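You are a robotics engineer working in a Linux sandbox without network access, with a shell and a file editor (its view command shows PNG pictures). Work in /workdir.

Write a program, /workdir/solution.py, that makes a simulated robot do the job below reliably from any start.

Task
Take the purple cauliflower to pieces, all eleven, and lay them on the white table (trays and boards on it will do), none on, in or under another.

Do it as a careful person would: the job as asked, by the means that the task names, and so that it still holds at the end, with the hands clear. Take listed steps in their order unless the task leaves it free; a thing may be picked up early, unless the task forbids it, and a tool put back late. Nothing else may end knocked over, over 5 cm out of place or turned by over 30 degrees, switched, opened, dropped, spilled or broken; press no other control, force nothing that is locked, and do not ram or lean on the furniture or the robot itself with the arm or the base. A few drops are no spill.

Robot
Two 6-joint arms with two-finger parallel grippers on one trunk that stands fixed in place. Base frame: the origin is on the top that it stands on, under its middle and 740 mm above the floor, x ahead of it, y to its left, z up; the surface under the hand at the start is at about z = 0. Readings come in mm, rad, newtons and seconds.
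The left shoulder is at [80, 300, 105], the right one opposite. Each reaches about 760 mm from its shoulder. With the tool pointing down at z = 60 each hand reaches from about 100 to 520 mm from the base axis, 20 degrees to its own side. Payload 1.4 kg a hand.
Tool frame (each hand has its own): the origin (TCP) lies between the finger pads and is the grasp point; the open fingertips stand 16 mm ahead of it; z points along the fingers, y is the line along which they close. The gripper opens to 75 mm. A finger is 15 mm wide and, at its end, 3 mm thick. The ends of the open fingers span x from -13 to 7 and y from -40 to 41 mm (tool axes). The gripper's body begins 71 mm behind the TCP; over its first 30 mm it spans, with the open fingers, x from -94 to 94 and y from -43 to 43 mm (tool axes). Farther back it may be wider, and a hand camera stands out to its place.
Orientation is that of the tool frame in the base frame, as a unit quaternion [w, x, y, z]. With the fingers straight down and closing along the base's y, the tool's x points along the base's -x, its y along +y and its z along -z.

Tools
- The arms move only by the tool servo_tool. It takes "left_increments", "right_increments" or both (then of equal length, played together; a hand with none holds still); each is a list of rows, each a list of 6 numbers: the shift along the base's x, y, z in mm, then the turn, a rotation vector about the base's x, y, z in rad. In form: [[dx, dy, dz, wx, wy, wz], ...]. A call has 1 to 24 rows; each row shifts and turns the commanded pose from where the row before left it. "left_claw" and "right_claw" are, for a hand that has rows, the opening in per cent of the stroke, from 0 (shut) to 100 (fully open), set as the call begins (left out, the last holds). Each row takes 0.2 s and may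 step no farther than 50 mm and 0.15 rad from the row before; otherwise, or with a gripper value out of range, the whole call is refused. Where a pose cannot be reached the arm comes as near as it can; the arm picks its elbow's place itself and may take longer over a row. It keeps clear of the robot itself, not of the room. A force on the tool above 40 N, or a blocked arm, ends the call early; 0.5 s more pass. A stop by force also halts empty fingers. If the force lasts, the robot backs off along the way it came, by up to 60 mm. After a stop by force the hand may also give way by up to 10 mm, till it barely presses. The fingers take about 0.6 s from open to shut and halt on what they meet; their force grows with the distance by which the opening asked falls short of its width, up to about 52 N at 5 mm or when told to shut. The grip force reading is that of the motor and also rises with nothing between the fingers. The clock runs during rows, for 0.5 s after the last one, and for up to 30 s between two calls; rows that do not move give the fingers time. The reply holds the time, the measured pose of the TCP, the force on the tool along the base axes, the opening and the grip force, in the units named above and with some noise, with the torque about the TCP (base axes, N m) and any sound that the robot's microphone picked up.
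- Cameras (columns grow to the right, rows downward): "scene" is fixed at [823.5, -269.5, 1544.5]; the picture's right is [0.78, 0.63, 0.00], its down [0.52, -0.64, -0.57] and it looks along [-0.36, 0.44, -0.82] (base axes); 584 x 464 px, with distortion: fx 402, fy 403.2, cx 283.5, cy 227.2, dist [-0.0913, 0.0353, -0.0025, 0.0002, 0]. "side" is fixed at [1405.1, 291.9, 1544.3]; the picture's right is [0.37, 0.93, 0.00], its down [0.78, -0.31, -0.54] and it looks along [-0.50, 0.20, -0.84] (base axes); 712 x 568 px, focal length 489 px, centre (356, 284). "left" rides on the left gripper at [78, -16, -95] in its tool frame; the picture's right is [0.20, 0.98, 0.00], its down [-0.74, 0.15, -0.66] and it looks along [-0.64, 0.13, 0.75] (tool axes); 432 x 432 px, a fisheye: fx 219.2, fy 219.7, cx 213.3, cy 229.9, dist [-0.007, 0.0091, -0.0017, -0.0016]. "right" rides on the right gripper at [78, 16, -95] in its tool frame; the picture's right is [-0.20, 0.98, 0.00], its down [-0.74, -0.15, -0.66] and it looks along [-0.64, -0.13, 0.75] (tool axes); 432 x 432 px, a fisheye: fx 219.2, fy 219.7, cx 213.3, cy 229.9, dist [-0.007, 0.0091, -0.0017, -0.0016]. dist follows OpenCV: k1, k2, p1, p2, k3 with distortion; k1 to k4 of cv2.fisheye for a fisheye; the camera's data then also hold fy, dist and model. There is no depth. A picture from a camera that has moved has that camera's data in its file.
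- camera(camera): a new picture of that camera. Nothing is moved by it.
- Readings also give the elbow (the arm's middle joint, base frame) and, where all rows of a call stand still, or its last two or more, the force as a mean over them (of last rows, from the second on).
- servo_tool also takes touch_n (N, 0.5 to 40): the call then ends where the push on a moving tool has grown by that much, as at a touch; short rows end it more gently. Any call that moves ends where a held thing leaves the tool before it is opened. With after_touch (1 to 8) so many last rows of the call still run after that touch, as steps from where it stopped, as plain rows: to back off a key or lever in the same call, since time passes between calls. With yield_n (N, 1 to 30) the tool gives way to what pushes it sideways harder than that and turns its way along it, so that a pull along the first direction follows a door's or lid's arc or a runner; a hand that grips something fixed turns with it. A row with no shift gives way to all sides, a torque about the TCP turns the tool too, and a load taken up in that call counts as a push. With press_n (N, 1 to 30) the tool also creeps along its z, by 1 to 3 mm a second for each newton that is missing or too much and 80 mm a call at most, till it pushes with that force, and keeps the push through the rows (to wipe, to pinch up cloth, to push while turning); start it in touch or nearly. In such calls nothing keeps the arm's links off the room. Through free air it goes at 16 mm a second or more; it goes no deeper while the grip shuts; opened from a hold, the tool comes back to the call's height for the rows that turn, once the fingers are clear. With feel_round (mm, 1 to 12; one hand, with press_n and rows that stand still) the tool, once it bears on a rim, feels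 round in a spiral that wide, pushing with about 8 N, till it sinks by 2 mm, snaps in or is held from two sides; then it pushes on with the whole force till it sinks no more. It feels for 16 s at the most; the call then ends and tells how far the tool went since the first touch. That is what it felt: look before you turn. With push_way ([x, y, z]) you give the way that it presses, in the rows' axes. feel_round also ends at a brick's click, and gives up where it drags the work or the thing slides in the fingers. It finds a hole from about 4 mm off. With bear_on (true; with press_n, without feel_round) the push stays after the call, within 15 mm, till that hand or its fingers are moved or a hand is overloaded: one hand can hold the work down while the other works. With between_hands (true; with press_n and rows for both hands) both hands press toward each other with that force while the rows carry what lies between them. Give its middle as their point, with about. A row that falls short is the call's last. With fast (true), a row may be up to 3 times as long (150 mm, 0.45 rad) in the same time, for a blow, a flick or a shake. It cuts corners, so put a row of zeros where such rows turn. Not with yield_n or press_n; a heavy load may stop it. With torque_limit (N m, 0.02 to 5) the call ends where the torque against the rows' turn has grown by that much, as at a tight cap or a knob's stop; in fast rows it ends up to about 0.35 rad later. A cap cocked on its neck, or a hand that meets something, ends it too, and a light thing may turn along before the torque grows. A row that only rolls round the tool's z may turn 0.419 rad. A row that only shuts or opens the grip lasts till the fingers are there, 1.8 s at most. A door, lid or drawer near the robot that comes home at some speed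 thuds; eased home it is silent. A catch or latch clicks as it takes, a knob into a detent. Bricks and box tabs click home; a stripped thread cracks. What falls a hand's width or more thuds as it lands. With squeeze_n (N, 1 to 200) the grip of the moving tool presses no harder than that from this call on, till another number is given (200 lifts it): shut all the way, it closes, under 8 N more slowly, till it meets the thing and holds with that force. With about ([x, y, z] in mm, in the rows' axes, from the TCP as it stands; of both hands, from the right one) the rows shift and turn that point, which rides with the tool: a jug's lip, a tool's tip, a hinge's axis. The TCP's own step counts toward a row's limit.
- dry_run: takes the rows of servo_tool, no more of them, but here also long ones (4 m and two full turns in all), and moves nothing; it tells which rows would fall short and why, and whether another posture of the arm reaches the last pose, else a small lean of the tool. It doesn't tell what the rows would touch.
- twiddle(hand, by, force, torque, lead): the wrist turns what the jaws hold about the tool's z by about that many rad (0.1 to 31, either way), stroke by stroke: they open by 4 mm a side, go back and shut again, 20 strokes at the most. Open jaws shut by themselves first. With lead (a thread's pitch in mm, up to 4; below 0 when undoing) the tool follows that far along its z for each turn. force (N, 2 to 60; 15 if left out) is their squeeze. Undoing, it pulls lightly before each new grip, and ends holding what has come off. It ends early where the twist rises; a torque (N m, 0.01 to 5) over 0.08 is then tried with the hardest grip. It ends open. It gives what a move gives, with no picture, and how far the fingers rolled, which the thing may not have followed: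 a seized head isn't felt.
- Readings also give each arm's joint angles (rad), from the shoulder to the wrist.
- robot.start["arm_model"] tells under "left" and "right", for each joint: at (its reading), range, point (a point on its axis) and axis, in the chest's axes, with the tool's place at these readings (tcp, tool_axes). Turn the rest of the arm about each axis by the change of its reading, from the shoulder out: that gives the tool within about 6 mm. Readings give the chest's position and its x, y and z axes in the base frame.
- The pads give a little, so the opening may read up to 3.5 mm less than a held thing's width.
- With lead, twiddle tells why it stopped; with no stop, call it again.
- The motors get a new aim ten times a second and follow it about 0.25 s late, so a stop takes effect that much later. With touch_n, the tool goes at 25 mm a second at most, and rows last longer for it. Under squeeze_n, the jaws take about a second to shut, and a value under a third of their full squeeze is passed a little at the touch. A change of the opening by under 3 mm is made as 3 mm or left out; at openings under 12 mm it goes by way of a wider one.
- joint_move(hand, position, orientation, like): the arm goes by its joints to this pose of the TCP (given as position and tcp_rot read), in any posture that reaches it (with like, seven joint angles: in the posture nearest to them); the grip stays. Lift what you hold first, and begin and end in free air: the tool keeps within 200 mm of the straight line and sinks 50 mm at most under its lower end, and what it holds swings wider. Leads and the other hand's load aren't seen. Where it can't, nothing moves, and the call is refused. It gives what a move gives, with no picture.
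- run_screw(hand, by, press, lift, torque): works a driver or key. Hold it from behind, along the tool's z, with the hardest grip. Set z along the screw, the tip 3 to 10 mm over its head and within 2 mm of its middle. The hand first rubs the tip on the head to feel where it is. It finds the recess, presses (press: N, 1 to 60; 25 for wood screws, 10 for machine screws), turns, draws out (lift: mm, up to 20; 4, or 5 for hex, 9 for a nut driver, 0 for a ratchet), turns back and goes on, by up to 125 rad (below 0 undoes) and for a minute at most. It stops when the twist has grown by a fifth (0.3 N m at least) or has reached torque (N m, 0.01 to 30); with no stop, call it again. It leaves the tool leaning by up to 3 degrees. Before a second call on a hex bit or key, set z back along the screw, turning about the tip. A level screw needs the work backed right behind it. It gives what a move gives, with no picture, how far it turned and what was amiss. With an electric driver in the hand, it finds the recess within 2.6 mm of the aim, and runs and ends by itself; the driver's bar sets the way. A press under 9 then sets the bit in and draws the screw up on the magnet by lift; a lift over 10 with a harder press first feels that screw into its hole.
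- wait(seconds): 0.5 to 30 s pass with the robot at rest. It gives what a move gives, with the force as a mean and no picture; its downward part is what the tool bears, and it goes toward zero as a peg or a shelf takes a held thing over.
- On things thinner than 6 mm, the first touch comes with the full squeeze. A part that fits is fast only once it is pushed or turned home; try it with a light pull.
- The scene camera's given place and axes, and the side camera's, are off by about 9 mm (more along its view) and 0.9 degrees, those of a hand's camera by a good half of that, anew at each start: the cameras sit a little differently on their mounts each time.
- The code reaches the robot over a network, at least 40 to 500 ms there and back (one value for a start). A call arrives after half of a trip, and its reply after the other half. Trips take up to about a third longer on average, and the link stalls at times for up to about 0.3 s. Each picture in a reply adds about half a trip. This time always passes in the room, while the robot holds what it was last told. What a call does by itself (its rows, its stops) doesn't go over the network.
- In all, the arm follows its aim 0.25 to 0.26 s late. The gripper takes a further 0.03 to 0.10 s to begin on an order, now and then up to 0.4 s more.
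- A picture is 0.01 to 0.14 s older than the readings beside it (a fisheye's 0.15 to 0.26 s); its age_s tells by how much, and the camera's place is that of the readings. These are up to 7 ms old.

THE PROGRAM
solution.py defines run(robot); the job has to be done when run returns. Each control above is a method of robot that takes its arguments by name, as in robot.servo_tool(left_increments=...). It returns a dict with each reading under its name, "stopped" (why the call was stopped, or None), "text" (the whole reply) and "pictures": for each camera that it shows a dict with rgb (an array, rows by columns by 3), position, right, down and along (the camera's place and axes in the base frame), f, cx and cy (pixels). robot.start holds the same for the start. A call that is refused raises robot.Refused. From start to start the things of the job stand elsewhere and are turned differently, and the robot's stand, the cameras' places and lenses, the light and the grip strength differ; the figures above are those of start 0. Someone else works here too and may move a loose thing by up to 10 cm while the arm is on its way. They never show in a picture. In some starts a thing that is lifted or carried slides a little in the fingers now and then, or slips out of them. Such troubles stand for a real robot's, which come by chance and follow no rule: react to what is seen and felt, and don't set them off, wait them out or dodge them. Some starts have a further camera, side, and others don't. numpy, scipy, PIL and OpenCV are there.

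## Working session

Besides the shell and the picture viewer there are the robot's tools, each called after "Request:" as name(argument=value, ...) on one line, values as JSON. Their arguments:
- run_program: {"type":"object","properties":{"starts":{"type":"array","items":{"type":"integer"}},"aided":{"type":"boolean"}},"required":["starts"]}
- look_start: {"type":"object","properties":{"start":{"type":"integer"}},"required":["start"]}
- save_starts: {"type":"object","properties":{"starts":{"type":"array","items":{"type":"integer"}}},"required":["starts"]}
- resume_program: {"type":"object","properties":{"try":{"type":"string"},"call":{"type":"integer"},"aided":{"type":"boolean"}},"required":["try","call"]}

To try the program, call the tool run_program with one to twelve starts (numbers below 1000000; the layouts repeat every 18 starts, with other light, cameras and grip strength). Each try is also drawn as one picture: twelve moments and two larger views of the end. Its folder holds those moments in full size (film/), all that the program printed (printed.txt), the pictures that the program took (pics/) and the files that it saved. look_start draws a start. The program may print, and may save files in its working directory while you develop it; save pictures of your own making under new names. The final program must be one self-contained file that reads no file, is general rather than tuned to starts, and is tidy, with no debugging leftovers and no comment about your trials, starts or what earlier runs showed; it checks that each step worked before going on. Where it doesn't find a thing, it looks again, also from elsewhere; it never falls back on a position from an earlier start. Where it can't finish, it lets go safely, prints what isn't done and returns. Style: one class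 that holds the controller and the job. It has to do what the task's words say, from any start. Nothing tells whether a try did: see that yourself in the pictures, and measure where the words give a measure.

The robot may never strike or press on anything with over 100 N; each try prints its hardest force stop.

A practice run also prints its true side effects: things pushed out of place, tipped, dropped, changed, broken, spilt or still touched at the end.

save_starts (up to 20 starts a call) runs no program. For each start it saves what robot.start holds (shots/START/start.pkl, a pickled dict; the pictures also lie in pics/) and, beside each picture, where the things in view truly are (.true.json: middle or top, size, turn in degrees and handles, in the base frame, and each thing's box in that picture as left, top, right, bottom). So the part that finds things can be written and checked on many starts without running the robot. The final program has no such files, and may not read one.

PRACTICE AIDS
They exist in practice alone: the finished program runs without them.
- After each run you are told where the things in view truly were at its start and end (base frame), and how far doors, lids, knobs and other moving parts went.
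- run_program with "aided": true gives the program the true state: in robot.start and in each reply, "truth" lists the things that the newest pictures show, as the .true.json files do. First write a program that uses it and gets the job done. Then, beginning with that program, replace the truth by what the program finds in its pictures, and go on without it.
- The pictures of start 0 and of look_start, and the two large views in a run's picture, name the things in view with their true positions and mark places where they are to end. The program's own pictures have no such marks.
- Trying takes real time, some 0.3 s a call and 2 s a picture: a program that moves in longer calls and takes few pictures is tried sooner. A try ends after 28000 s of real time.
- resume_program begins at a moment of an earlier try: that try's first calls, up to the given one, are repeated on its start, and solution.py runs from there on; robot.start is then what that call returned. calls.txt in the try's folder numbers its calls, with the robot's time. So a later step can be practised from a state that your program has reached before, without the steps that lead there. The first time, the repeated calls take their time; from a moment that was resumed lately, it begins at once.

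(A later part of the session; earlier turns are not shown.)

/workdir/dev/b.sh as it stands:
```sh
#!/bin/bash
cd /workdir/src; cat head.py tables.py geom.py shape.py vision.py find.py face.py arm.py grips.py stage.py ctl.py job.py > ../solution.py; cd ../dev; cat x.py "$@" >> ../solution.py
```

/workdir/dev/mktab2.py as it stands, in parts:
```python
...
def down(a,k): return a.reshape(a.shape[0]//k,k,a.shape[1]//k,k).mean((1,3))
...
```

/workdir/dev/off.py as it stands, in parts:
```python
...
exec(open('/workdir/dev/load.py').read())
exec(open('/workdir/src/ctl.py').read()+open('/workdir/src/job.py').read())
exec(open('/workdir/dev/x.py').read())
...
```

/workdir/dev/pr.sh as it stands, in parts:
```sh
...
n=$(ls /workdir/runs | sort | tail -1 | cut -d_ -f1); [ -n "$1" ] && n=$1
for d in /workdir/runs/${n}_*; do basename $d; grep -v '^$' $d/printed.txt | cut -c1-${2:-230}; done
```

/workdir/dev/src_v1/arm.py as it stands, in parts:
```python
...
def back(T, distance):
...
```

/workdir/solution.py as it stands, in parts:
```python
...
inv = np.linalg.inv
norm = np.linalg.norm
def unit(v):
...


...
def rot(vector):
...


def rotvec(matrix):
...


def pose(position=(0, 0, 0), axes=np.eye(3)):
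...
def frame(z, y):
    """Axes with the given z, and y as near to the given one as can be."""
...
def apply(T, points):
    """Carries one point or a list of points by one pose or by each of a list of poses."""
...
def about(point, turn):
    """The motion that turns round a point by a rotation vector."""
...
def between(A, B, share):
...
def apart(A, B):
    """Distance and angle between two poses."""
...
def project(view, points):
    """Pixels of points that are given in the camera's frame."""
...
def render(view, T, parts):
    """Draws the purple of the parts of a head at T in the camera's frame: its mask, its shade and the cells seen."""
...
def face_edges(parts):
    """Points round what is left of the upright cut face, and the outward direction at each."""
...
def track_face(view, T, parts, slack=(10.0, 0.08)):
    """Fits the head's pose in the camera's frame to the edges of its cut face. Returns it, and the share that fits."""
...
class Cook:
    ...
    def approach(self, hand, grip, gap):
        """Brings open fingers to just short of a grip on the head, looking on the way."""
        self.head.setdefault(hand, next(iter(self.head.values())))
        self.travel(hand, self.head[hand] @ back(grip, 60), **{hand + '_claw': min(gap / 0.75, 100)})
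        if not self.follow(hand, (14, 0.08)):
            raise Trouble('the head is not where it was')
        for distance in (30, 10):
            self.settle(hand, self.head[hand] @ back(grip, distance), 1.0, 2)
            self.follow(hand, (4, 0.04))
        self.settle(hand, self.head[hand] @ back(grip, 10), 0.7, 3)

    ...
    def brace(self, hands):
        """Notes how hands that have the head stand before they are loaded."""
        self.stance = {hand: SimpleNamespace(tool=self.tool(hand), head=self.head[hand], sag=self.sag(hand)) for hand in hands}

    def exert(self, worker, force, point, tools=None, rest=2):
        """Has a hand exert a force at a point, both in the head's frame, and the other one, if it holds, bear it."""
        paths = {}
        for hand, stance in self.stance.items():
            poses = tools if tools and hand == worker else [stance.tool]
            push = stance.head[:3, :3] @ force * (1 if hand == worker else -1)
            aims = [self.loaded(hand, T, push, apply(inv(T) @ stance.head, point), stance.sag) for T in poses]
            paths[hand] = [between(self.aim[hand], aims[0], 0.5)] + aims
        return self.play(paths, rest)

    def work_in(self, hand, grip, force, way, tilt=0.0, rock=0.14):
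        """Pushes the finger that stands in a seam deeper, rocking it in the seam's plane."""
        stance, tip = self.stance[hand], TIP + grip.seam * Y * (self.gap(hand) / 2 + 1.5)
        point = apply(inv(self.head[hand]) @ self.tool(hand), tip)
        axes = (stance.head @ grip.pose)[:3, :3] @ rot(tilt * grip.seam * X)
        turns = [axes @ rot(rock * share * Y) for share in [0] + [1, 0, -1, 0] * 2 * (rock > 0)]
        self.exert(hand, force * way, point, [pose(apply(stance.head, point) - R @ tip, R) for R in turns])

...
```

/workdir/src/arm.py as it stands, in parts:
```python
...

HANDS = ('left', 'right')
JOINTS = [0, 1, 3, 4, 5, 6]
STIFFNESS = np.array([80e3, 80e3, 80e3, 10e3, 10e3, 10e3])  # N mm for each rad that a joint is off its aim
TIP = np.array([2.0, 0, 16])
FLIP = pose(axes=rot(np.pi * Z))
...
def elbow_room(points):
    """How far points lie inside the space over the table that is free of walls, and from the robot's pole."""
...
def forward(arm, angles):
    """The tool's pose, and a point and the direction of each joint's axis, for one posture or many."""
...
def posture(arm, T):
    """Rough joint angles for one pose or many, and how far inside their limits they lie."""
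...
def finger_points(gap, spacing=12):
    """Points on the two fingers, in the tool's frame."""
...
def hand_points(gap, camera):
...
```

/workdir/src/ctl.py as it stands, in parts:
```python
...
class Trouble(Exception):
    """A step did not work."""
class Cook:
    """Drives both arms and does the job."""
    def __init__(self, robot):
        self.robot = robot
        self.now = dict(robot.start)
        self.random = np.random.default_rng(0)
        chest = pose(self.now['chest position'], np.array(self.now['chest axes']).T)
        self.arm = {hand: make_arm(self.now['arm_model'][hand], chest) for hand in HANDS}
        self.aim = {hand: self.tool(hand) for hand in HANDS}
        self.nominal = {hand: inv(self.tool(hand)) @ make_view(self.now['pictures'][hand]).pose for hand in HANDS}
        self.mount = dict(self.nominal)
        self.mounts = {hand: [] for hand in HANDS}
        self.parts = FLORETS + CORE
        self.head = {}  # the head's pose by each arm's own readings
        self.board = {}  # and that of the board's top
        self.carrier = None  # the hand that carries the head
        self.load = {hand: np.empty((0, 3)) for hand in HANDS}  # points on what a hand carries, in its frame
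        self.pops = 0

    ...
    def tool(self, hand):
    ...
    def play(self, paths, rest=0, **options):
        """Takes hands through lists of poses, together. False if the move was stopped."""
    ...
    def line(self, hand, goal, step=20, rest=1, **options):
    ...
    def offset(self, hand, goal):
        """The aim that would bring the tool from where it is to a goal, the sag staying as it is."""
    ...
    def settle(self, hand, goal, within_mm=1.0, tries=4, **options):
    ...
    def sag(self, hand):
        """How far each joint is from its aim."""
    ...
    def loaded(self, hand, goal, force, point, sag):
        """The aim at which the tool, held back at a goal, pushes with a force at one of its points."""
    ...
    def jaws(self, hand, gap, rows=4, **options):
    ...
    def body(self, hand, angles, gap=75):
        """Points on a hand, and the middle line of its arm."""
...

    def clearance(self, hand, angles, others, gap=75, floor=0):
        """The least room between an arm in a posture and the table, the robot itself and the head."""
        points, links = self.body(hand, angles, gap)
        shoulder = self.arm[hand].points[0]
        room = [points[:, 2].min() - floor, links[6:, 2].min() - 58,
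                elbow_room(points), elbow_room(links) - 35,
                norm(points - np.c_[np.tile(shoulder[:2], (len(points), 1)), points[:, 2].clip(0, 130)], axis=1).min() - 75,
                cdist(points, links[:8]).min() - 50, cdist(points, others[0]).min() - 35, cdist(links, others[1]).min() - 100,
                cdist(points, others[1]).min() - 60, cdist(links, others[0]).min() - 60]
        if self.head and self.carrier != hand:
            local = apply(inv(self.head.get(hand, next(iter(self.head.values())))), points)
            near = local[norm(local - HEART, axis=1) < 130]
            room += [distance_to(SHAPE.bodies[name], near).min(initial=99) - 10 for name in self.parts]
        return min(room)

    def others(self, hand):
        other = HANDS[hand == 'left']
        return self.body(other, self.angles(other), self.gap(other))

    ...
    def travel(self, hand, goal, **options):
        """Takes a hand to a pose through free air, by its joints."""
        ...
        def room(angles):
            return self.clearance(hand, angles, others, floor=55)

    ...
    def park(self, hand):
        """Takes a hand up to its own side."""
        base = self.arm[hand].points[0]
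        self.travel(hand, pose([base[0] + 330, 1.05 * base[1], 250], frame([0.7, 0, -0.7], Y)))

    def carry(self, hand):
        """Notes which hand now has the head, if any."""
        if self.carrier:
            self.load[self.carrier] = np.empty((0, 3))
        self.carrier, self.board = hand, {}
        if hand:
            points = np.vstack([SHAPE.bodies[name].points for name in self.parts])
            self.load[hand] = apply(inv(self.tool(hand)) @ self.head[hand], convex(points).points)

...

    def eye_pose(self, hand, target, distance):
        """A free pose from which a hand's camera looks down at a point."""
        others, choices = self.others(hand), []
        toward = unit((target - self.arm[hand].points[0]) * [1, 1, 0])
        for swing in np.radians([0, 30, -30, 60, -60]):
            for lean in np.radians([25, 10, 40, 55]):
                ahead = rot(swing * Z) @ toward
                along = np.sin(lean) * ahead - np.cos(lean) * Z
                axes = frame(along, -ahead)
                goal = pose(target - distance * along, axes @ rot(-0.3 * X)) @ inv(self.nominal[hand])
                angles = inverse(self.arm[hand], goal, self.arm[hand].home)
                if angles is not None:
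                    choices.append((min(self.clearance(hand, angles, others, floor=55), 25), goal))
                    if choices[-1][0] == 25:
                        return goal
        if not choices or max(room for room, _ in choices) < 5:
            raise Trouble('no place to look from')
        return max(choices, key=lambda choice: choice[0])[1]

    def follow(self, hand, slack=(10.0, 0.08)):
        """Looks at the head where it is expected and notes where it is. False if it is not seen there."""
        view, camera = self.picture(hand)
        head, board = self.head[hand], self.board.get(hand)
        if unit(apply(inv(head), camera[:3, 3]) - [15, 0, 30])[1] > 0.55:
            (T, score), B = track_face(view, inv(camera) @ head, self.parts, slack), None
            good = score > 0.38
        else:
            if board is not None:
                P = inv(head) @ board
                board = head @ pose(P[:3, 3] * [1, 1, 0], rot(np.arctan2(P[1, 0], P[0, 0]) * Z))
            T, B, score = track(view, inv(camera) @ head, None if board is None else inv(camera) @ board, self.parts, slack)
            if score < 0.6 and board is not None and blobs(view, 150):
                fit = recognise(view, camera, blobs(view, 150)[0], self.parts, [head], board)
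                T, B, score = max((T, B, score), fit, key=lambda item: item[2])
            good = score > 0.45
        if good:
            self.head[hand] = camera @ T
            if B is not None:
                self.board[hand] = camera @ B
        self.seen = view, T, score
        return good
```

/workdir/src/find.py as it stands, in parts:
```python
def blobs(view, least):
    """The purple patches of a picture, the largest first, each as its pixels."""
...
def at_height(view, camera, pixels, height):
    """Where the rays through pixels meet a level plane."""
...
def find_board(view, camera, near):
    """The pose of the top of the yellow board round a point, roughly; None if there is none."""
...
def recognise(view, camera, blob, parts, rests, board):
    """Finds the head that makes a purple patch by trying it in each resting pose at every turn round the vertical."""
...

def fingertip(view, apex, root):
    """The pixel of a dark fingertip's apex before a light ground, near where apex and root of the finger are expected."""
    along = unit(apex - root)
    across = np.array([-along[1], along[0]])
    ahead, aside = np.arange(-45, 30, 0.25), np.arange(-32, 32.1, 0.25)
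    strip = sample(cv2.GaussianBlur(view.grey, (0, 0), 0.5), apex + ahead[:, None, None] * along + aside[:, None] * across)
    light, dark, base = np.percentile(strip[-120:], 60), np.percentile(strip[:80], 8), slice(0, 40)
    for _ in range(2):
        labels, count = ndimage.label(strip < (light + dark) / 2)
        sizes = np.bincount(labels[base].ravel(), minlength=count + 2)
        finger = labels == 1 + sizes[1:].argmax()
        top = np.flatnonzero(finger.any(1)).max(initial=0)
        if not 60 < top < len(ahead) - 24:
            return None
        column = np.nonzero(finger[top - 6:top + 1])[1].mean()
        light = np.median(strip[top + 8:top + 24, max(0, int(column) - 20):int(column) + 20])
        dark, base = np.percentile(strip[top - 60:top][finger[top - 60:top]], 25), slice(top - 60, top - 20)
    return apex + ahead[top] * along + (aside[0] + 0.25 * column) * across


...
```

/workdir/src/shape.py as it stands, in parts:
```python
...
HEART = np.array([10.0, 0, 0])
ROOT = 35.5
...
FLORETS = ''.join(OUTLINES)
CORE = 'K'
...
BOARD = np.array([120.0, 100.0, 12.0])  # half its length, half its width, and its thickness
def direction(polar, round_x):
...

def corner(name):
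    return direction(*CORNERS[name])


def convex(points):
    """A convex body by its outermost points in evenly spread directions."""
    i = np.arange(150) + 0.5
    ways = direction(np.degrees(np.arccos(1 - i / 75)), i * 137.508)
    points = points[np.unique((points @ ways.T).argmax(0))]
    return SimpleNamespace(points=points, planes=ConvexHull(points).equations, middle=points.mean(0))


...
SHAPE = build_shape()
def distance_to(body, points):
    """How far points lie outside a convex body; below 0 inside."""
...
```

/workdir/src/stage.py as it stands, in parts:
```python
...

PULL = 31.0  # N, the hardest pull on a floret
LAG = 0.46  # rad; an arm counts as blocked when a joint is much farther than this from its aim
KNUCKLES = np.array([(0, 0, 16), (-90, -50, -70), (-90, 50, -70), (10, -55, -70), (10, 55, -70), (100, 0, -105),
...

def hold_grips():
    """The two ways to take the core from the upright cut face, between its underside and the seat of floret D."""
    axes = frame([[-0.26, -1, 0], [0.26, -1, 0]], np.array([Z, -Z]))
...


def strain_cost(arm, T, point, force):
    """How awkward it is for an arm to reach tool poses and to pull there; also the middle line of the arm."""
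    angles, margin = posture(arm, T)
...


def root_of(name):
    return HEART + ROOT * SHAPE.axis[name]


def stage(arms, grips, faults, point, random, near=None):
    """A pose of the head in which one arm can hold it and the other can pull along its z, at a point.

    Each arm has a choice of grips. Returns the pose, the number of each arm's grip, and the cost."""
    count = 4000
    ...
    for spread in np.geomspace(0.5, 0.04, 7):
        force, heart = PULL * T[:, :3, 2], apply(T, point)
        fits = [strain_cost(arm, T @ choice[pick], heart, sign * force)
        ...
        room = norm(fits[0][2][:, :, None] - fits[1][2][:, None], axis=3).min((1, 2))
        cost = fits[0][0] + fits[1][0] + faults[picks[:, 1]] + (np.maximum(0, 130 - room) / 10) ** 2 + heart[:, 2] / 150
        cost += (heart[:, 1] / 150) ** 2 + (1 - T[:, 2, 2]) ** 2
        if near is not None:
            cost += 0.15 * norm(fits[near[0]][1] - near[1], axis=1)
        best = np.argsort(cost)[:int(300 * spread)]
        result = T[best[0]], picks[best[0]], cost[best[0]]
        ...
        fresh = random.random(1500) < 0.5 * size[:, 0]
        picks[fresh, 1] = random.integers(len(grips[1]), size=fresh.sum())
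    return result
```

```bash
cd /workdir; cp -r src dev/src_v1; cat > src/grips.py <<'E'


# ---------------------------------------------------------------- grips, in the head's frame

# A floret comes off along z, so they are taken from the top down. For each: where the tip of the finger on its lower
# side goes, the way that the fingers point, the way to the other finger, the opening to come with, and the force with
# which that tip is worked into a seam.
GRIPS = dict(
    D=([26, -43, 70], [-0.15, 0.2, -0.96], [-0.12, 1, 0], 49, 10),
    G=([-22, -15, 69], [0.24, 0.25, -0.94], [0.96, 0, 0.25], 39, 12),
    B=([75, -13, 36], [-0.72, 0.23, -0.66], [-0.68, -0.05, 0.73], 50, 12),
    E=([31, -69, 40], [-0.26, 0.68, -0.69], [0, 0.71, 0.7], 47, 12),
    I=([-36, -21, 19], [0.42, 0.25, -0.88], [0.9, 0.03, 0.43], 42, 5),
    J=([-26, -46, -13], [0.55, 0.72, -0.42], [0.16, 0.41, 0.9], 56, 0),
    H=([-15, -55, -11], [0.2, 0.91, -0.37], [0.27, 0.3, 0.91], 68, 0),
    F=([13, -63, -15], [-0.1, 0.93, -0.33], [0.05, 0.33, 0.94], 58, 0),
    C=([46, -52, -15], [-0.62, 0.66, -0.4], [-0.24, 0.31, 0.92], 58, 0),
    A=([62, -15, -14], [-0.95, 0.18, -0.25], [-0.19, 0.03, 0.98], 52, 0))


def both_rolls(middle, axes, **rest):
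    """The two grips that have their fingertips on either side of a point; side tells which finger is the lower one."""
    return [SimpleNamespace(pose=pose(middle - R @ TIP, R), side=side, **rest)
            for side, R in ((-1, axes), (1, axes @ FLIP[:3, :3]))]


def grips_on(name, parts):
    """Ways to take a floret, each with a measure of its faults."""
    tip, z, y, gap, push = GRIPS[name]
    axes, grips = frame(z, y), []
    pivot = tip + axes @ [0, gap / 2 + 1.5, -12 * (push == 0)]
    for swing in (0, -0.2, 0.2, -0.4, 0.4):
        R = axes @ rot(swing * Y)
        grips += both_rolls(pivot + R[:, 2] * 12 * (push == 0), R, name=name, gap=gap, push=push, fault=(swing / 0.3) ** 2)
    for grip in grips:
        fingers = apply(grip.pose, finger_points(gap - 16, 5))
        for other in set(parts) - {name, CORE} if not push else ():
            grip.fault += (max(0, 9 - distance_to(SHAPE.bodies[other], fingers).min()) / 3) ** 2
    return grips


def stem_grips(parts):
    """Ways to take the stem, with one pad on a cut face."""
    grips = []
    for closing, aside in ((-Y, Z), (Z, -Y)):
        for lean in np.radians(np.arange(-90, 91, 15)):
            z = np.cos(lean) * X - np.sin(lean) * aside
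            middle = (-41 if set(parts) & set('IJ') else -36) * X + 11.5 * closing + 5.5 * aside + 4 * z
            grips += both_rolls(middle, frame(z, closing), name=CORE, gap=42, push=0, fault=2 + lean ** 2)
    return grips


def core_grips():
    """The two ways to hold the core from the upright cut face, between its underside and the seat of floret D."""
    return [both_rolls([x, -14, 17.5], frame([lean, -1, 0], Z), name=CORE, gap=58, push=0, fault=0)[roll]
            for roll, x, lean in ((0, 19.5, -0.26), (1, 16.5, 0.26))]


def root_of(name):
    return HEART + ROOT * SHAPE.axis.get(name, 0)


def resting_poses(parts):
    """The ways in which what is left of the head may lie on a level top, the steadiest first."""
    points = np.vstack([SHAPE.bodies[name].points for name in parts])
    middle = np.average([SHAPE.bodies[name].middle for name in parts], 0, [1 + 1.5 * (name == CORE) for name in parts])
    ways = np.vstack([-Z, Y, SPHERE])
    height = ((points - middle) @ ways.T).max(0)
    steady = height < np.where(ways @ ways.T > 0.94, height, 999).min(1) + 1.5
    downs = [0, 1]
    for i in np.argsort(height):
        if steady[i] and (ways[downs] @ ways[i]).max() < 0.92:
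            downs.append(i)
    return [pose((height[i] + middle @ ways[i]) * Z, frame(-ways[i], np.cross(ways[i], [1, 0, 0.01])).T) for i in downs]
E
python - <<'E'
p='src/shape.py';s=open(p).read()
s=s.replace('''def corner(name):''','''SPHERE = direction(np.degrees(np.arccos(1 - np.arange(0.5, 150) / 75)), np.arange(0.5, 150) * 137.508)


def corner(name):''')
s=s.replace('''    i = np.arange(150) + 0.5
    ways = direction(np.degrees(np.arccos(1 - i / 75)), i * 137.508)
    points = points[np.unique((points @ ways.T).argmax(0))]''','''    points = points[np.unique((points @ SPHERE.T).argmax(0))]''')
open(p,'w').write(s)
p='src/stage.py';s=open(p).read()
s=s.replace("PULL = 31.0  # N, the hardest pull on a floret\n","")
a=s.index("def hold_grips");b=s.index("def strain_cost");s=s[:a]+s[b:]
a=s.index("def root_of");b=s.index("def stage");s=s[:a]+s[b:]
s=s.replace("def stage(arms, grips, faults, point, random, near=None):","def stage(arms, grips, faults, point, pull, random, near):")
s=s.replace("    Each arm has a choice of grips. Returns the pose, the number of each arm's grip, and the cost.","    Each arm has a choice of grips; near names one arm and the posture that it has now. Returns the pose, the number of\n    each arm's grip, and the cost.")
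s=s.replace("PULL * T","pull * T").replace("faults[picks[:, 1]]","faults[tuple(picks.T)]")
s=s.replace('''        if near is not None:
            cost += 0.15 * norm(fits[near[0]][1] - near[1], axis=1)
''','''        cost += 0.15 * norm(fits[near[0]][1] - near[1], axis=1)
''')
s=s.replace("        picks[fresh, 1] = random.integers(len(grips[1]), size=fresh.sum())","        picks[fresh] = np.stack([random.integers(len(choice), size=fresh.sum()) for choice in grips], 1)")
open(p,'w').write(s)
p='src/arm.py';s=open(p).read()
s=s.replace("HANDS = ('left', 'right')\n","HANDS = ('left', 'right')\nOTHER = dict(left='right', right='left')\n")
open(p,'w').write(s)
p='src/find.py';s=open(p).read()
s=s.replace('''def fingertip(''','''def census(view, T, parts):
    """The parts that a head at T has, going by which florets add their purple to its outline."""
    drawn, usable = render(view, T, parts)[0], ndimage.maximum_filter(view.dark, 7) == 0
    for name in FLORETS:
        changed = parts.replace(name, '') if name in parts else name + parts
        other = render(view, T, changed)[0]
        area = ndimage.binary_erosion(drawn > other if name in parts else other > drawn, iterations=4) & usable
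        if area.sum() > 250 and (view.mask[area].mean() < 0.15 if name in parts else view.mask[area].mean() > 0.9):
            parts, drawn = changed, other
    return parts


def fingertip(''')
open(p,'w').write(s)

p='src/ctl.py';s=open(p).read()
s=s.replace('''        self.carrier = None  # the hand that carries the head
''','''        self.tray = pose([0, 9999, 0])  # the board's top, as last seen
        self.laid = []  # places of loose pieces on the table
        self.carrier = None  # the hand that carries the head
        self.by_core = False  # whether it does so by the core
        self.stance = {}
        self.failures = dict.fromkeys(self.parts, 0)
''')
s=s.replace("other = HANDS[hand == 'left']\n        return self.body(other,","other = OTHER[hand]\n        return self.body(other,")
s=s.replace("gap=75, floor=0):","gap=75, floor=None):")
s=s.replace('''        shoulder = self.arm[hand].points[0]
        room = [''','''        shoulder = self.arm[hand].points[0]
        if floor is None:
            floor = 55 if self.head else 110
        room = [''')
s=s.replace(", floor=55)",")")
s=s.replace("inv(self.head.get(hand, next(iter(self.head.values()))))","inv(self.head[hand])")
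s=s.replace('''        self.travel(hand, pose([base[0] + 330, 1.05 * base[1], 250], frame([0.7, 0, -0.7], Y)))''','''        goal = pose([base[0] + 330, 1.05 * base[1], 250], frame([0.7, 0, -0.7], Y))
        if apart(self.aim[hand], goal)[0] > 1:
            self.travel(hand, goal, **{hand + '_claw': 100})''')
s=s.replace('''    def carry(self, hand):
        """Notes which hand now has the head, if any."""''','''    def carry(self, hand, by_core=False):
        """Notes which hand now has the head, if any."""''').replace("self.carrier, self.board = hand, {}","self.carrier, self.by_core, self.board = hand, by_core, {}")
s=s.replace("    def eye_pose(self, hand, target, distance):","    def eye_pose(self, hand, target, distance, side=0.0):").replace("ahead = rot(swing * Z) @ toward","ahead = rot((side + swing) * Z) @ toward")
a=s.index("    def follow(")
s=s[:a]+'''    def follow(self, hand, slack, count=False, guesses=()):
        """Looks at the head where it is expected and notes where it is, and on request which florets it has.

        False if it is not seen there."""
        view, camera = self.picture(hand)
        head, board, parts = self.head[hand], self.board.get(hand), self.parts
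        if unit(apply(inv(head), camera[:3, 3]) - [15, 0, 30])[1] > 0.55:
            T, score = max((track_face(view, inv(camera) @ H, parts, slack) for H in (head, *guesses)), key=lambda fit: fit[1])
            B, good = None, score > 0.38
        else:
            if board is not None:
                P = inv(head) @ board
                board = inv(camera) @ head @ pose(P[:3, 3] * [1, 1, 0], rot(np.arctan2(P[1, 0], P[0, 0]) * Z))
            T, B, score = max((track(view, inv(camera) @ H, board, parts, slack) for H in (head, *guesses)), key=lambda fit: fit[2])
            if count and score > 0.3:
                parts = census(view, T, parts)
            if parts != self.parts:
                T, B, score = track(view, T, B, parts, slack)
            good = score > 0.42
        if good:
            self.head[hand], self.parts = camera @ T, parts
            if B is not None:
                self.board[hand] = camera @ B
        return good
'''
open(p,'w').write(s)
E
cat > src/job.py <<'E'

    # -- finding things on the table

    def patches(self, hand, target):
        """Looks down at a point. Returns the place and the size of each purple thing on the table, the largest first."""
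        self.travel(hand, self.eye_pose(hand, np.array([*target, 0.0]), 330), **{hand + '_claw': 100})
        view, camera = self.picture(hand)
        eye, found = camera[:3, 3], []
        for blob in blobs(view, 25):
            spot = at_height(view, camera, blob.mean(0), 35)
            carried = self.carrier and norm(np.cross(apply(self.head[hand], HEART) - eye, unit(spot - eye))) < 110
            if not carried and 40 < spot[0] < 760 and abs(spot[1]) < 440:
                found.append((spot, len(blob) * (norm(spot - eye) / view.focal[0]) ** 2))
        return sorted(found, key=lambda item: -item[1])

    def room_at(self, spots):
        """How far places on the table are from the nearest loose piece."""
        return cdist(np.atleast_2d(spots)[:, :2], self.laid + [[-999, 0]]).min(1)

    def identify(self, hand, spot, side):
        """Looks closely at a purple thing. True if it is the head, whose pose is then noted."""
        self.travel(hand, self.eye_pose(hand, spot, 215, side))
        view, camera = self.picture(hand)
        near = [blob for blob in blobs(view, 150) if norm(at_height(view, camera, blob.mean(0), spot[2]) - spot) < 130]
        if not near:
            return False
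        board = find_board(view, camera, spot) if 'D' in self.parts else None
        if board is not None:
            self.tray = board
            if (np.abs(apply(inv(board), at_height(view, camera, near[0].mean(0), 55))) - BOARD)[:2].max() > -30:
                board = None
        rests = [pose(BOARD * Z)] if board is not None else resting_poses(self.parts)
        T, B, score = recognise(view, camera, near[0], self.parts, rests, board)
        if score < 0.5:
            return False
        self.head = dict.fromkeys(HANDS, camera @ T)
        if B is not None:
            self.tray, self.board = camera @ B, dict.fromkeys(HANDS, camera @ B)
        return True

    def search(self):
        """Looks over the table, from more and more places, until the head is recognised."""
        for target, side in (((300, 0), 0), ((450, 130), 0.7), ((450, -130), -0.7), ((230, 150), -0.7), ((230, -150), 0.7)):
            hand = HANDS[target[1] < 0]
            self.park(OTHER[hand])
            found = [spot for spot, size in self.patches(hand, target) if size > 2600 or self.room_at(spot) > 60]
            for spot in found[:2]:
                if norm(spot - self.arm[hand].points[0]) > 580:
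                    self.park(hand)
                    hand = OTHER[hand]
                if self.identify(hand, spot, side):
                    return
        raise Trouble('the head is not to be found')

    # -- taking hold

    def awkward(self, hand, head, grip, play=0.0):
        """How hard it is for an arm to come to a grip on a head that lies on the table, and to rock the tool there."""
        T = head @ grip.pose
        poses = [back(T, 60), pose(45 * Z) @ T] + [T @ about(TIP, [tilt * grip.side, rock, 0])
                                                   for tilt in (0, -play) for rock in (-play, play)]
        angles, margin = posture(self.arm[hand], np.array(poses))
        points = apply(np.array(poses[:3]), hand_points(grip.gap, self.nominal[hand][:3, 3]))
        top = min(apply(head, SHAPE.bodies[name].points)[:, 2].min() for name in self.parts)
        fingers = np.arange(points.shape[1]) < len(finger_points(0))
        room = min(points[:, fingers, 2].min() - top + 14, points[:, ~fingers, 2].min() - top, elbow_room(points).min(),
                   elbow_room(forward(self.arm[hand], angles)[1][:, 2:]).min() - 30)
        return grip.fault + (max(0, 0.2 - margin.min()) / 0.06) ** 2 + (max(0, 14 - room) / 2) ** 2

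    def choose(self, head, grips, play=0.0):
        """The cost, the hand and the grip that suit a lying head best."""
        return min(((self.awkward(hand, head, grip, play) + self.random.uniform(0, 0.1 + 0.5 * self.failures[grip.name]), hand, grip)
                    for hand in HANDS for grip in grips), key=lambda choice: choice[0])

    def approach(self, hand, grip, short=10):
        """Brings open fingers to just short of a grip on the head, looking on the way."""
        expected = self.head[hand] @ grip.pose
        self.travel(hand, back(expected, 50 + short), **{hand + '_claw': grip.gap / 0.75})
        if not self.follow(hand, (14, 0.08), count=True):
            raise Trouble('the head is not where it was')
        if grip.name not in self.parts or (np.array(apart(expected, self.head[hand] @ grip.pose)) > [40, 0.35]).any():
            raise Trouble('the head is not as it was')
        for distance in (20 + short, short):
            self.settle(hand, self.head[hand] @ back(grip.pose, distance), 1.0, 2)
            self.follow(hand, (4, 0.04))
        self.settle(hand, self.head[hand] @ back(grip.pose, short), 0.7, 3)

    def brace(self, hands):
        """Notes how hands that have the head stand before they are loaded."""
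        self.stance = {hand: SimpleNamespace(tool=self.tool(hand), head=self.head[hand], sag=self.sag(hand)) for hand in hands}

    def exert(self, worker, force, point, tools=None):
        """Has a hand exert a force at a point, both in the head's frame, and the other one, if it holds, bear it."""
        paths = {}
        for hand, stance in self.stance.items():
            poses = tools if tools and hand == worker else [stance.tool]
            push = stance.head[:3, :3] @ force * (1 if hand == worker else -1)
            aims = [self.loaded(hand, T, push, apply(inv(T) @ stance.head, point), stance.sag) for T in poses]
            paths[hand] = [between(self.aim[hand], aims[0], 0.5)] + aims
        return self.play(paths, 2)

    def work_in(self, hand, grip, force, rock=0.0, tilt=0.0):
        """Pushes the finger that stands in a seam deeper, rocking it in the seam's plane and tilted against the floret."""
        stance, tip = self.stance[hand], TIP + grip.side * Y * (self.gap(hand) / 2 + 1.5)
        point = apply(inv(self.head[hand]) @ self.tool(hand), tip)
        axes = (stance.head @ grip.pose)[:3, :3] @ rot(tilt * grip.side * X)
        turns = [axes @ rot(rock * share * Y) for share in [0] + [1, 0, -1, 0] * 2 * (rock > 0)]
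        way = grip.pose[:3, 2] if self.carrier else unit(grip.pose[:3, 2] * [0.5, 0.8, 1])
        self.exert(hand, force * way, point, [pose(apply(stance.head, point) - R @ tip, R) for R in turns])

    def touch(self, hand, grip):
        """Shuts a hand lightly on the head."""
        self.approach(hand, grip, 22 if grip.gap > 55 and grip.name == CORE else 10)
        self.brace([hand] + [self.carrier] * bool(self.carrier))
        self.line(hand, self.offset(hand, self.head[hand] @ grip.pose), 4)
        if grip.push:
            self.work_in(hand, grip, 5)
        else:
            self.settle(hand, self.head[hand] @ grip.pose, 1.5, 2)
        self.jaws(hand, 0, 8, squeeze_n=7)
        if self.gap(hand) < 12:
            raise Trouble('the fingers met nothing')

    def take(self, hand, grip):
        """Shuts a hand firmly on a floret or on the core."""
        self.touch(hand, grip)
        if grip.push > 5:
            self.work_in(hand, grip, grip.push, rock=0.14)
        self.jaws(hand, 0, 4, squeeze_n=17)
        if grip.push:
            self.work_in(hand, grip, 0)
        self.jaws(hand, 0, 6, squeeze_n=46 if grip.name == CORE else 26)
        if self.gap(hand) < 12:
            raise Trouble('the fingers slid off')

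    def let_go(self, hand):
        """Opens a hand and draws it back."""
        self.jaws(hand, self.gap(hand) + 22, 4)
        self.load[hand] = np.empty((0, 3))
        self.line(hand, back(self.aim[hand], 55), 12)

    def points_on(self, hand, name):
        """Points on a part of the head, in a tool's frame."""
        return apply(inv(self.tool(hand)) @ self.head[hand], SHAPE.bodies[name].points)

    def raise_up(self, hand, name):
        """Lifts what a hand has taken of the lying head. True if the whole head came along, False if one floret did."""
        lying, board, parts, points = dict(self.head), self.board, self.parts, self.points_on(hand, name)
        self.carry(hand)
        self.line(hand, pose(45 * Z) @ self.aim[hand], 7)
        rise = self.head[hand][2, 3] - lying[hand][2, 3]
        if self.gap(hand) > 10:
            self.follow(hand, (8, 0.1), guesses=[lying[hand]])
            if name == CORE or apply(self.head[hand], root_of(name))[2] - apply(lying[hand], root_of(name))[2] > rise / 2:
                return True
        self.carry(None)
        self.head, self.board = lying, board
        if self.gap(hand) <= 10:
            raise Trouble('the fingers slid off')
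        self.parts, self.load[hand] = parts.replace(name, ''), points
        return False

    # -- the first floret, which is pried off as the head lies

    def turn_head(self):
        """Drags the head round to where an arm can pry at it better."""
        grips, choices = grips_on('D', self.parts), []
        middle = apply(self.head['left'], [20, -37, 0])
        shift = (self.tray[:3, 3] - middle) * [1, 1, 0] * bool(self.board)
        for angle in np.radians([*range(-120, 0, 20), *range(20, 121, 20)]):
            motions = [pose(share * shift) @ about(middle, share * angle * Z) for share in np.linspace(0, 1, 11)]
            after = min(self.choose(motions[-1] @ self.head['left'], grips[:6], 0.2)[0], 30)
            choices += [(after + abs(angle) + max(self.awkward(hand, M @ self.head[hand], grip) - grip.fault for M in motions[::5]),
                         hand, grip, motions) for hand in HANDS for grip in grips]
        _, hand, grip, motions = min(choices, key=lambda choice: choice[0])
        self.park(OTHER[hand])
        self.touch(hand, grip)
        self.work_in(hand, grip, 2)
        self.play({hand: [M @ self.aim[hand] for M in motions]}, 2)
        self.let_go(hand)
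        self.head = dict.fromkeys(HANDS, motions[-1] @ self.head[hand])
        if not self.follow(hand, (12, 0.15)):
            raise Trouble('the head is not where it should be')
        self.head[OTHER[hand]] = self.head[hand]

    def pry_off(self):
        """Wedges a finger in beside the topmost floret until that comes loose, and lays it down."""
        cost, hand, grip = self.choose(self.head['left'], grips_on('D', self.parts)[:6], 0.2)
        if cost > 3 + 2 * self.failures['D']:
            self.failures['D'] += 1
            return self.turn_head()
        self.park(OTHER[hand])
        self.touch(hand, grip)
        self.work_in(hand, grip, grip.push, rock=0.16)
        for force, tilt in ((12, 0.05), (12, 0.1), (13, 0.15), (14, 0.15), (15, 0.2), (17, 0.2), (19, 0.2), (21, 0.2), (24, 0.2)):
            pops = self.pops
            self.work_in(hand, grip, force, rock=0.18, tilt=tilt)
            if self.gap(hand) < 12:
                break
            if self.pops > pops:
                self.work_in(hand, grip, 0, tilt=tilt)
                self.jaws(hand, 0, 6, squeeze_n=14)
                lying, board, aim = dict(self.head), self.board, self.aim[hand]
                if not self.raise_up(hand, 'D'):
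                    return self.lay(hand)
                self.line(hand, aim, 7)
                self.carry(None)
                self.head, self.board = lying, board
                self.jaws(hand, 0, 2, squeeze_n=5)
        raise Trouble('the topmost floret does not come loose')

    # -- the other florets, which one hand pulls off while the other holds the core

    def plan(self, holder, holds, grips, pull):
        """Chooses the head's pose, the hold and the other hand's grip for a pull. Returns these."""
        worker, faults = OTHER[holder], np.zeros((len(holds), len(grips)))
        for i, j in np.ndindex(faults.shape):
            held = apply(holds[i].pose, hand_points(45, self.nominal[holder][:3, 3]))
            working = hand_points(grips[j].gap, self.nominal[worker][:3, 3])
            room = min(cdist(apply(back(grips[j].pose, way), working), held).min() for way in (-grips[j].push, 15, 40))
            faults[i, j] = grips[j].fault + (max(0, 16 - room) / 4) ** 2 + self.random.uniform(0, self.failures[grips[j].name])
        poses = [np.array([grip.pose for grip in choice]) for choice in (holds, grips)]
        T, picks, _ = stage([self.arm[holder], self.arm[worker]], poses, faults, root_of(grips[0].name), pull, self.random,
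                            (int(self.carrier == worker), self.angles(self.carrier)))
        return T, holds[picks[0]], grips[picks[1]]

    def present_grip(self, hand, name):
        """The grip that a hand has on the head now."""
        return SimpleNamespace(pose=inv(self.head[hand]) @ self.tool(hand), name=name, gap=self.gap(hand), push=0, fault=0)

    def bring(self, T):
        """Takes the head to a pose in the air."""
        hand = self.carrier
        goal = T @ inv(self.head[hand]) @ self.tool(hand)
        if self.clearance(hand, posture(self.arm[hand], goal)[0], self.others(hand)) < 15:
            self.park(OTHER[hand])
        self.travel(hand, goal)
        self.settle(hand, goal, 3, 2)

    def pick_up(self, name):
        """Lifts the head by the floret that is next, or else by its stem."""
        grips = stem_grips(self.parts) + [grip for grip in grips_on(name, self.parts) if grip.push]
        cost, hand, grip = self.choose(self.head['left'], grips)
        if cost > 40:
            raise Trouble('the head is out of reach')
        self.park(OTHER[hand])
        self.take(hand, grip)
        if self.raise_up(hand, grip.name):
            self.held = grip.name
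        else:
            self.lay(hand)

    def hand_over(self):
        """Has the free hand take the core, and the other one pull off the floret that it has, or let the stem go."""
        worker, holder, name = self.carrier, OTHER[self.carrier], self.held
        T, hold, _ = self.plan(holder, core_grips(), [self.present_grip(worker, name)], 31 * (name != CORE))
        self.bring(T)
        self.take(holder, hold)
        if not 29 < self.gap(holder) < 43:
            raise Trouble('the hold on the core is not sound')
        self.follow(holder, (4, 0.05))
        self.carry(holder, True)
        if name == CORE:
            self.let_go(worker)
        else:
            self.pull_off(worker, name)

    def pick_off(self, name):
        """Takes a floret off the head that is held by its core."""
        holder, worker = self.carrier, OTHER[self.carrier]
        T, _, grip = self.plan(holder, [self.present_grip(holder, CORE)], grips_on(name, self.parts),
                               min(31 + 3 * self.failures[name], 37))
        self.bring(T)
        self.take(worker, grip)
        self.pull_off(worker, name)

    def pull(self, worker, root):
        """Pulls the hands apart along the head's z, harder and harder. True if they have parted."""
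        self.brace(HANDS)
        stance, pops = self.stance[worker], self.pops
        grip = inv(stance.head) @ stance.tool

        def parted():
            return norm(apply(inv(self.head[worker]) @ self.tool(worker) @ inv(grip), root) - root) > 40

        for force in (8, 14, 18, 21, 24, 27, 30, 33, 36, 39):
            free = self.exert(worker, force * Z, root)
            if parted() or not free or self.pops > pops:
                break
        for force in (10, 14) if self.pops > pops and free else ():
            if not parted():
                turns = [stance.head @ about(root, 0.15 * way) @ grip for way in (Z, -Z, X, -X, Y, -Y, 0 * Z)]
                self.exert(worker, force * Z, root, turns)
        if parted():
            return True
        self.exert(worker, 0 * Z, root)
        return False

    def pull_off(self, worker, name):
        """Pulls off the floret that a hand has taken, and lays it down."""
        holder, pops = OTHER[worker], self.pops
        points, head = self.points_on(worker, name), inv(self.tool(worker)) @ self.head[worker]
        parted = self.pull(worker, root_of(name))
        if self.gap(worker) < 8:
            raise Trouble('the floret slipped out of the fingers')
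        if self.gap(holder) < 15:
            self.head = dict.fromkeys(HANDS, self.tool(worker) @ head)
            self.carry(worker)
            self.held = name
            if self.pops == pops or self.follow(worker, (8, 0.1)):
                raise Trouble('the core slipped out of the fingers')
            self.carry(None)
            self.head = {}
        elif not parted:
            raise Trouble('the floret does not come off')
        self.parts, self.load[worker] = self.parts.replace(name, ''), points
        self.carry(self.carrier, self.by_core)
        self.lay(worker)

    # -- laying down

    def free_place(self, hand):
        """A pose of the tool in which what it holds rests on the table or the board, apart from all else."""
        arm, others, points = self.arm[hand], self.others(hand), self.load[hand]
        spots = self.random.uniform([150, -260], [590, 260], (2500, 2))
        edge = (np.abs(apply(inv(self.tray), np.c_[spots, np.zeros(len(spots))])) - BOARD)[:, :2].max(1)
        out = unit(np.c_[spots - arm.points[0][:2], np.zeros(len(spots))])
        lean = self.random.uniform(0.1, 0.6, (len(spots), 1))
        R = frame(np.sin(lean) * out - np.cos(lean) * Z, np.cross(out, Z) * self.random.choice([-1, 1], (len(spots), 1)))
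        T = pose(np.c_[spots - (R @ points.mean(0))[:, :2], BOARD[2] * (edge < 0) - (points @ R[:, 2].T).min(0)], R)
        angles, margin = posture(arm, T)
        room = self.room_at(spots) - 25 * (np.ptp(points, axis=0).max() > 75)
        if self.head and not self.carrier:
            room = np.minimum(room, norm(spots - apply(self.head[hand], [20, -37, 0])[:2], axis=1) - 70)
        cost = ((np.maximum(0, 110 - room) / 15) ** 2 + (np.maximum(0, 45 - np.abs(edge)) / 20) ** 2 + (edge < 0)
                + (np.maximum(0, 0.25 - np.minimum(margin, posture(arm, pose(70 * Z) @ T)[1])) / 0.05) ** 2
                + room.clip(0, 200) / 100 + norm(spots - [450, 1.2 * arm.points[0][1]], axis=1) / 200
                + 0.2 * np.abs(angles - self.angles(hand))[:, 5] - lean[:, 0])
        for i in np.argsort(cost)[:400]:
            if min(self.clearance(hand, posture(arm, P)[0], others, floor=-99) for P in (T[i], pose(70 * Z) @ T[i])) > 25:
                return T[i]
        raise Trouble('no free place on the table')

    def lay(self, hand):
        """Lays what a hand holds on a free place."""
        place = self.free_place(hand)
        self.travel(hand, pose(70 * Z) @ place)
        self.settle(hand, pose(25 * Z) @ place, 3, 2)
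        for _ in range(2):
            if self.tool(hand)[2, 3] > place[2, 3] + 6:
                self.line(hand, self.offset(hand, pose(-6 * Z) @ place), 5, touch_n=6)
        self.laid.append(apply(self.tool(hand), self.load[hand].mean(0))[:2])
        self.jaws(hand, self.gap(hand) + 30, 4)
        self.load[hand] = np.empty((0, 3))
        self.line(hand, pose(30 * Z) @ back(self.aim[hand], 45), 15)

    # -- the job

    def recover(self):
        """After a step that failed, finds out what the hands still have and frees the empty ones."""
        if self.carrier and self.gap(self.carrier) < 8:
            self.carry(None)
        for hand in HANDS:
            if hand != self.carrier and (self.gap(hand) < 8 or not len(self.load[hand])) and self.gap(hand) < 73:
                self.let_go(hand)
                self.park(hand)
        if not self.carrier:
            self.head = {}

    def step(self):
        """Does what is next. False when nothing is left to do."""
        name = next((name for name in GRIPS if name in self.parts), CORE)
        laden = [hand for hand in HANDS if hand != self.carrier and len(self.load[hand])]
        try:
            if laden:
                self.lay(laden[0])
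            elif name == CORE:
                if not self.carrier:
                    return False
                hand, points = self.carrier, self.load[self.carrier]
                self.park(OTHER[hand])
                self.carry(None)
                self.head, self.load[hand] = {}, points
            elif not self.head:
                self.search()
            elif self.by_core:
                self.pick_off(name)
            elif self.carrier:
                self.hand_over()
            elif name == 'D':
                self.pry_off()
            else:
                self.pick_up(name)
        except Trouble as trouble:
            print('Trying again:', trouble)
            self.failures[name] += 1
            self.recover()
        return True

    def work(self):
        while self.step() and max(self.failures.values()) < 6:
            pass
        for hand in HANDS:
            self.park(hand)
E
cp dev/x.py dev/x_old.py; cat > dev/x.py <<'E'
import pickle,time,traceback,os
np.set_printoptions(suppress=True,precision=1,linewidth=200)
SHOTS=[];VERB=[0]
def heard(r): return ' '.join(l[6:] for l in r.get('text','').split('\n') if l.startswith('heard'))
def ii(v): return ','.join('%d'%round(x) for x in v)
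def ff(v): return ','.join('%.2f'%x for x in v)
class Done(BaseException): pass
class Dev(Cook):
    def __init__(s,robot,state=None):
        s.n=0;s.stop=None;s.last=''
        if state:
            s.__dict__.update(pickle.load(open('/workdir/dev/st/%s.pkl'%state,'rb')));s.robot=robot;s.now.update({k:v for k,v in robot.start.items() if k!='pictures'});s.stop=None;s.key=state.rsplit('_',1)[0]+'r'
        else:
            Cook.__init__(s,robot);s.key='%s%d'%(TAG,int(abs(robot.start['pictures']['scene']['position'][0]*10))%10000)
        print('key',s.key)
    def p(s,*a): print(*a,end=' | ')
    def call(s,control,**a):
        s.n+=1;r=Cook.call(s,control,**a)
        if r.get('stopped') and 'as much as was asked' not in r['stopped']: s.p('STOP',r['stopped'][11:60])
        if heard(r): s.p('<%s>'%heard(r).strip())
        return r
    def keep(s,name=None):
        os.makedirs('/workdir/dev/st',exist_ok=True)
        pickle.dump({k:v for k,v in s.__dict__.items() if k not in('robot','seen','stop','now')}|{'now':{k:v for k,v in s.now.items() if k!='pictures'}},open('/workdir/dev/st/%s_%s.pkl'%(s.key,name or s.n),'wb'))
    def step(s):
        s.keep();print('\n@%d t%d %s:'%(s.n,s.now['time'],s.parts),end=' ')
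        if s.stop and s.stop(s): raise Done
        return Cook.step(s)
    def picture(s,h):
        s.seen=Cook.picture(s,h);return s.seen
    def follow(s,h,*a,**k):
        old=s.head[h];parts=s.parts;r=Cook.follow(s,h,*a,**k);d=inv(old)@s.head[h];c=[20,-30,30];e=norm(apply(d,c)-c)
        if VERB[0]>1 or not r or k.get('guesses') or e>(25 if k.get('count') else 6): s.p('see',h[0],'%.2f'%SC[0],ii(apply(d,c)-c),'%d°'%np.degrees(norm(rotvec(d))),'' if r else 'BAD')
        if parts!=s.parts: s.p('CENSUS',s.parts)
        if VERB[0]>1 or not r or parts!=s.parts: s.shot(h,'%d'%s.n)
        return r
    def identify(s,h,spot,side):
        r=Cook.identify(s,h,spot,side);s.p('id',h[0],ii(spot),r,'%.2f'%SC[1],*((ii(s.head[h][:3,3]),'yaw%d'%np.degrees(np.arctan2(s.head[h][1,0],s.head[h][0,0])),'up',ff(s.head[h][2,:3])) if r else ()));s.shot(h,'id%d'%s.n);return r
    def shot(s,h,text=''):
        view,cam=s.seen;im=view.soft.clip(0,255).astype(np.uint8)[...,::-1].copy();c=np.array([216,216])
        if h in s.head:
            T=inv(cam)@s.head[h];m=render(view,T,s.parts)[0];cv2.drawContours(im,cv2.findContours((m>0.5).astype(np.uint8),cv2.RETR_LIST,cv2.CHAIN_APPROX_NONE)[0],-1,(0,255,0),1)
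            c=project(view,apply(T,np.mean([SHAPE.bodies[n].middle for n in s.parts],0))).astype(int).clip(135,297)
            if inv(T)[1,3]>0:
                for q in project(view,apply(T,face_edges(s.parts)[0])): cv2.circle(im,tuple(q.astype(int).tolist()),0,(0,0,255),-1)
        im=im[c[1]-135:c[1]+135,c[0]-135:c[0]+135].copy();cv2.putText(im,'%s %s %.2f'%(h[0],text,SC[0]),(3,14),0,0.5,(0,0,255),1);SHOTS.append(im)
    def tips(s,h,grip=None):
        T=inv(s.head[h])@s.tool(h);k=(grip.side if grip else -1)*Y*(s.gap(h)/2+1.5)
        return '%s/%s g%.0f'%(ii(apply(T,TIP+k)),ii(apply(T,TIP-k)),s.gap(h))
    def choose(s,*a):
        r=Cook.choose(s,*a);s.chosen=r[0];return r
    def touch(s,h,grip):
        s.p(grip.name,h[0],'z',ff(grip.pose[:3,2]),'s%d'%grip.side,'' if s.carrier else 'cost%.1f'%s.chosen);Cook.touch(s,h,grip);s.p('touch',s.tips(h,grip))
    def take(s,h,grip):
        Cook.take(s,h,grip)
        if VERB[0] and not(grip.name==CORE and grip.gap>55):
            old=dict(s.head);s.follow(h,(5,.05));s.shot(h,grip.name);s.p('took',s.tips(h,grip));s.head=old
        else: s.p('g%.0f'%s.gap(h))
    def work_in(s,h,grip,force,rock=0.,tilt=0.):
        Cook.work_in(s,h,grip,force,rock,tilt)
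        if grip.name=='D' and rock: s.p('w%d'%force,s.tips(h,grip).split('/')[0],'g%.0f'%s.gap(h))
    def turn_head(s): s.p('TURN');Cook.turn_head(s);s.p('yaw%d'%np.degrees(np.arctan2(s.head['left'][1,0],s.head['left'][0,0])))
    def plan(s,*a):
        r=Cook.plan(s,*a);s.p('stage%.1f'%SC[2],ii(r[0][:3,3]),'up%.1f'%r[0][2,2]);return r
    def exert(s,h,f,pt,tools=None):
        r=Cook.exert(s,h,f,pt,tools);s.forces=getattr(s,'forces',[])[-1:]+[(norm(f),norm(s.force(h)),tools is not None)];return r
    def pull(s,h,root):
        s.p('hold',s.tips(OTHER[h]));r=Cook.pull(s,h,root);s.p('pull',r,'F%d (%d:%d)%s'%(s.forces[-1][0],*s.forces[-2][:2],' wig'*s.forces[-1][2]),'g%.0f,%.0f'%(s.gap(h),s.gap(OTHER[h])))
        if r and VERB[0] and s.gap(OTHER[h])>15:
            old=dict(s.head);s.follow(OTHER[h],(5,.1));s.p('->',s.tips(OTHER[h]));s.head=old
        return r
    def lay(s,h):
        Cook.lay(s,h);s.p('lay',ii(s.laid[-1]))
SC=[0,0,0]
def _wrap(f,i,k):
    def g(*a,**kw):
        r=f(*a,**kw);SC[k]=r[i];return r
    return g
track=_wrap(track,2,0);track_face=_wrap(track_face,1,0);recognise=_wrap(recognise,2,1);stage=_wrap(stage,2,2)
def go(g,stop=None,f=None):
    g.stop=stop;t=time.process_time()
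    try: (f or g.work)()
    except Done: pass
    except Exception: print('\nCRASH',traceback.format_exc()[-700:])
    print('\nEND @%d t%d cpu%d'%(g.n,g.now['time'],time.process_time()-t),g.parts);ims=SHOTS[-24:];cols=6
    while ims and len(ims)%cols: ims.append(0*ims[0])
    if ims: cv2.imwrite('/workdir/tmp/m_%s.png'%g.key,np.vstack([np.hstack(ims[i:i+cols]) for i in range(0,len(ims),cols)]))
    print('\n'*2500)
E
cat > dev/f1.py <<'E'
TAG='a'
def run(robot):
    VERB[0]=1;go(Dev(robot))
E
sed -i 's/cut -c1-${2:-230}/cut -c1-${2:-700}/' dev/pr.sh
bash dev/b.sh f1.py; python -c "
exec(open('solution.py').read())
for p in ('ABCEFGHIJK','ACFHJK','ACK','AK'): print(p,[ff(T[2,:3]) for T in resting_poses(p)])
for n in 'JHFCA': print(n,ff([g.fault for g in grips_on(n,'JHFCAK'['JHFCA'.index(n):])]))
print([ (apply(g.pose,TIP),g.pose[:3,1]) for g in core_grips()])
"
```

```text
ABCEFGHIJK ['0.00,0.00,1.00', '0.00,-1.00,-0.00', '-0.19,0.76,-0.62', '0.26,0.80,-0.55', '-0.26,0.30,-0.92', '0.03,-0.80,0.60', '-0.11,-0.81,-0.58', '-0.34,0.79,0.52']
ACFHJK ['0.00,0.00,1.00', '0.00,-1.00,-0.00', '-0.05,-0.37,-0.93', '-0.26,0.30,-0.92', '-0.19,0.76,-0.62', '0.43,0.83,-0.34', '0.03,-0.80,0.60', '-0.34,0.79,0.52', '0.22,0.93,0.30']
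ACK ['0.00,0.00,1.00', '0.00,-1.00,-0.00', '-0.05,-0.37,-0.93', '0.30,0.05,-0.95', '0.37,0.54,-0.76', '0.43,0.83,-0.34', '-0.11,-0.81,-0.58', '0.03,-0.80,0.60', '0.29,0.61,0.74', '-0.71,0.16,-0.68']
AK ['0.00,0.00,1.00', '0.00,-1.00,-0.00', '0.09,0.68,-0.73', '0.02,0.18,-0.98', '0.15,0.96,-0.25', '-0.05,-0.37,-0.93', '0.03,-0.80,0.60', '0.01,0.53,0.85', '-0.06,0.90,0.43', '-0.11,-0.81,-0.58']
J 28.99,0.49,15.37,2.36,41.25,2.31,11.69,5.57,41.44,8.44
H 8.56,0.00,5.15,0.44,6.98,0.44,2.33,1.78,8.91,1.84
F 1.13,0.00,0.46,0.44,6.98,0.44,1.78,1.78,16.74,1.78
C 0.00,0.00,0.44,0.44,0.92,0.44,1.78,1.78,5.47,1.78
A 0.00,0.00,0.44,0.44,0.44,0.44,1.78,1.78,1.78,1.78
[(array([ 19.5, -14. ,  17.5]), array([0., 0., 1.])), (array([ 16.5, -14. ,  17.5]), array([-0., -0., -1.]))]
```

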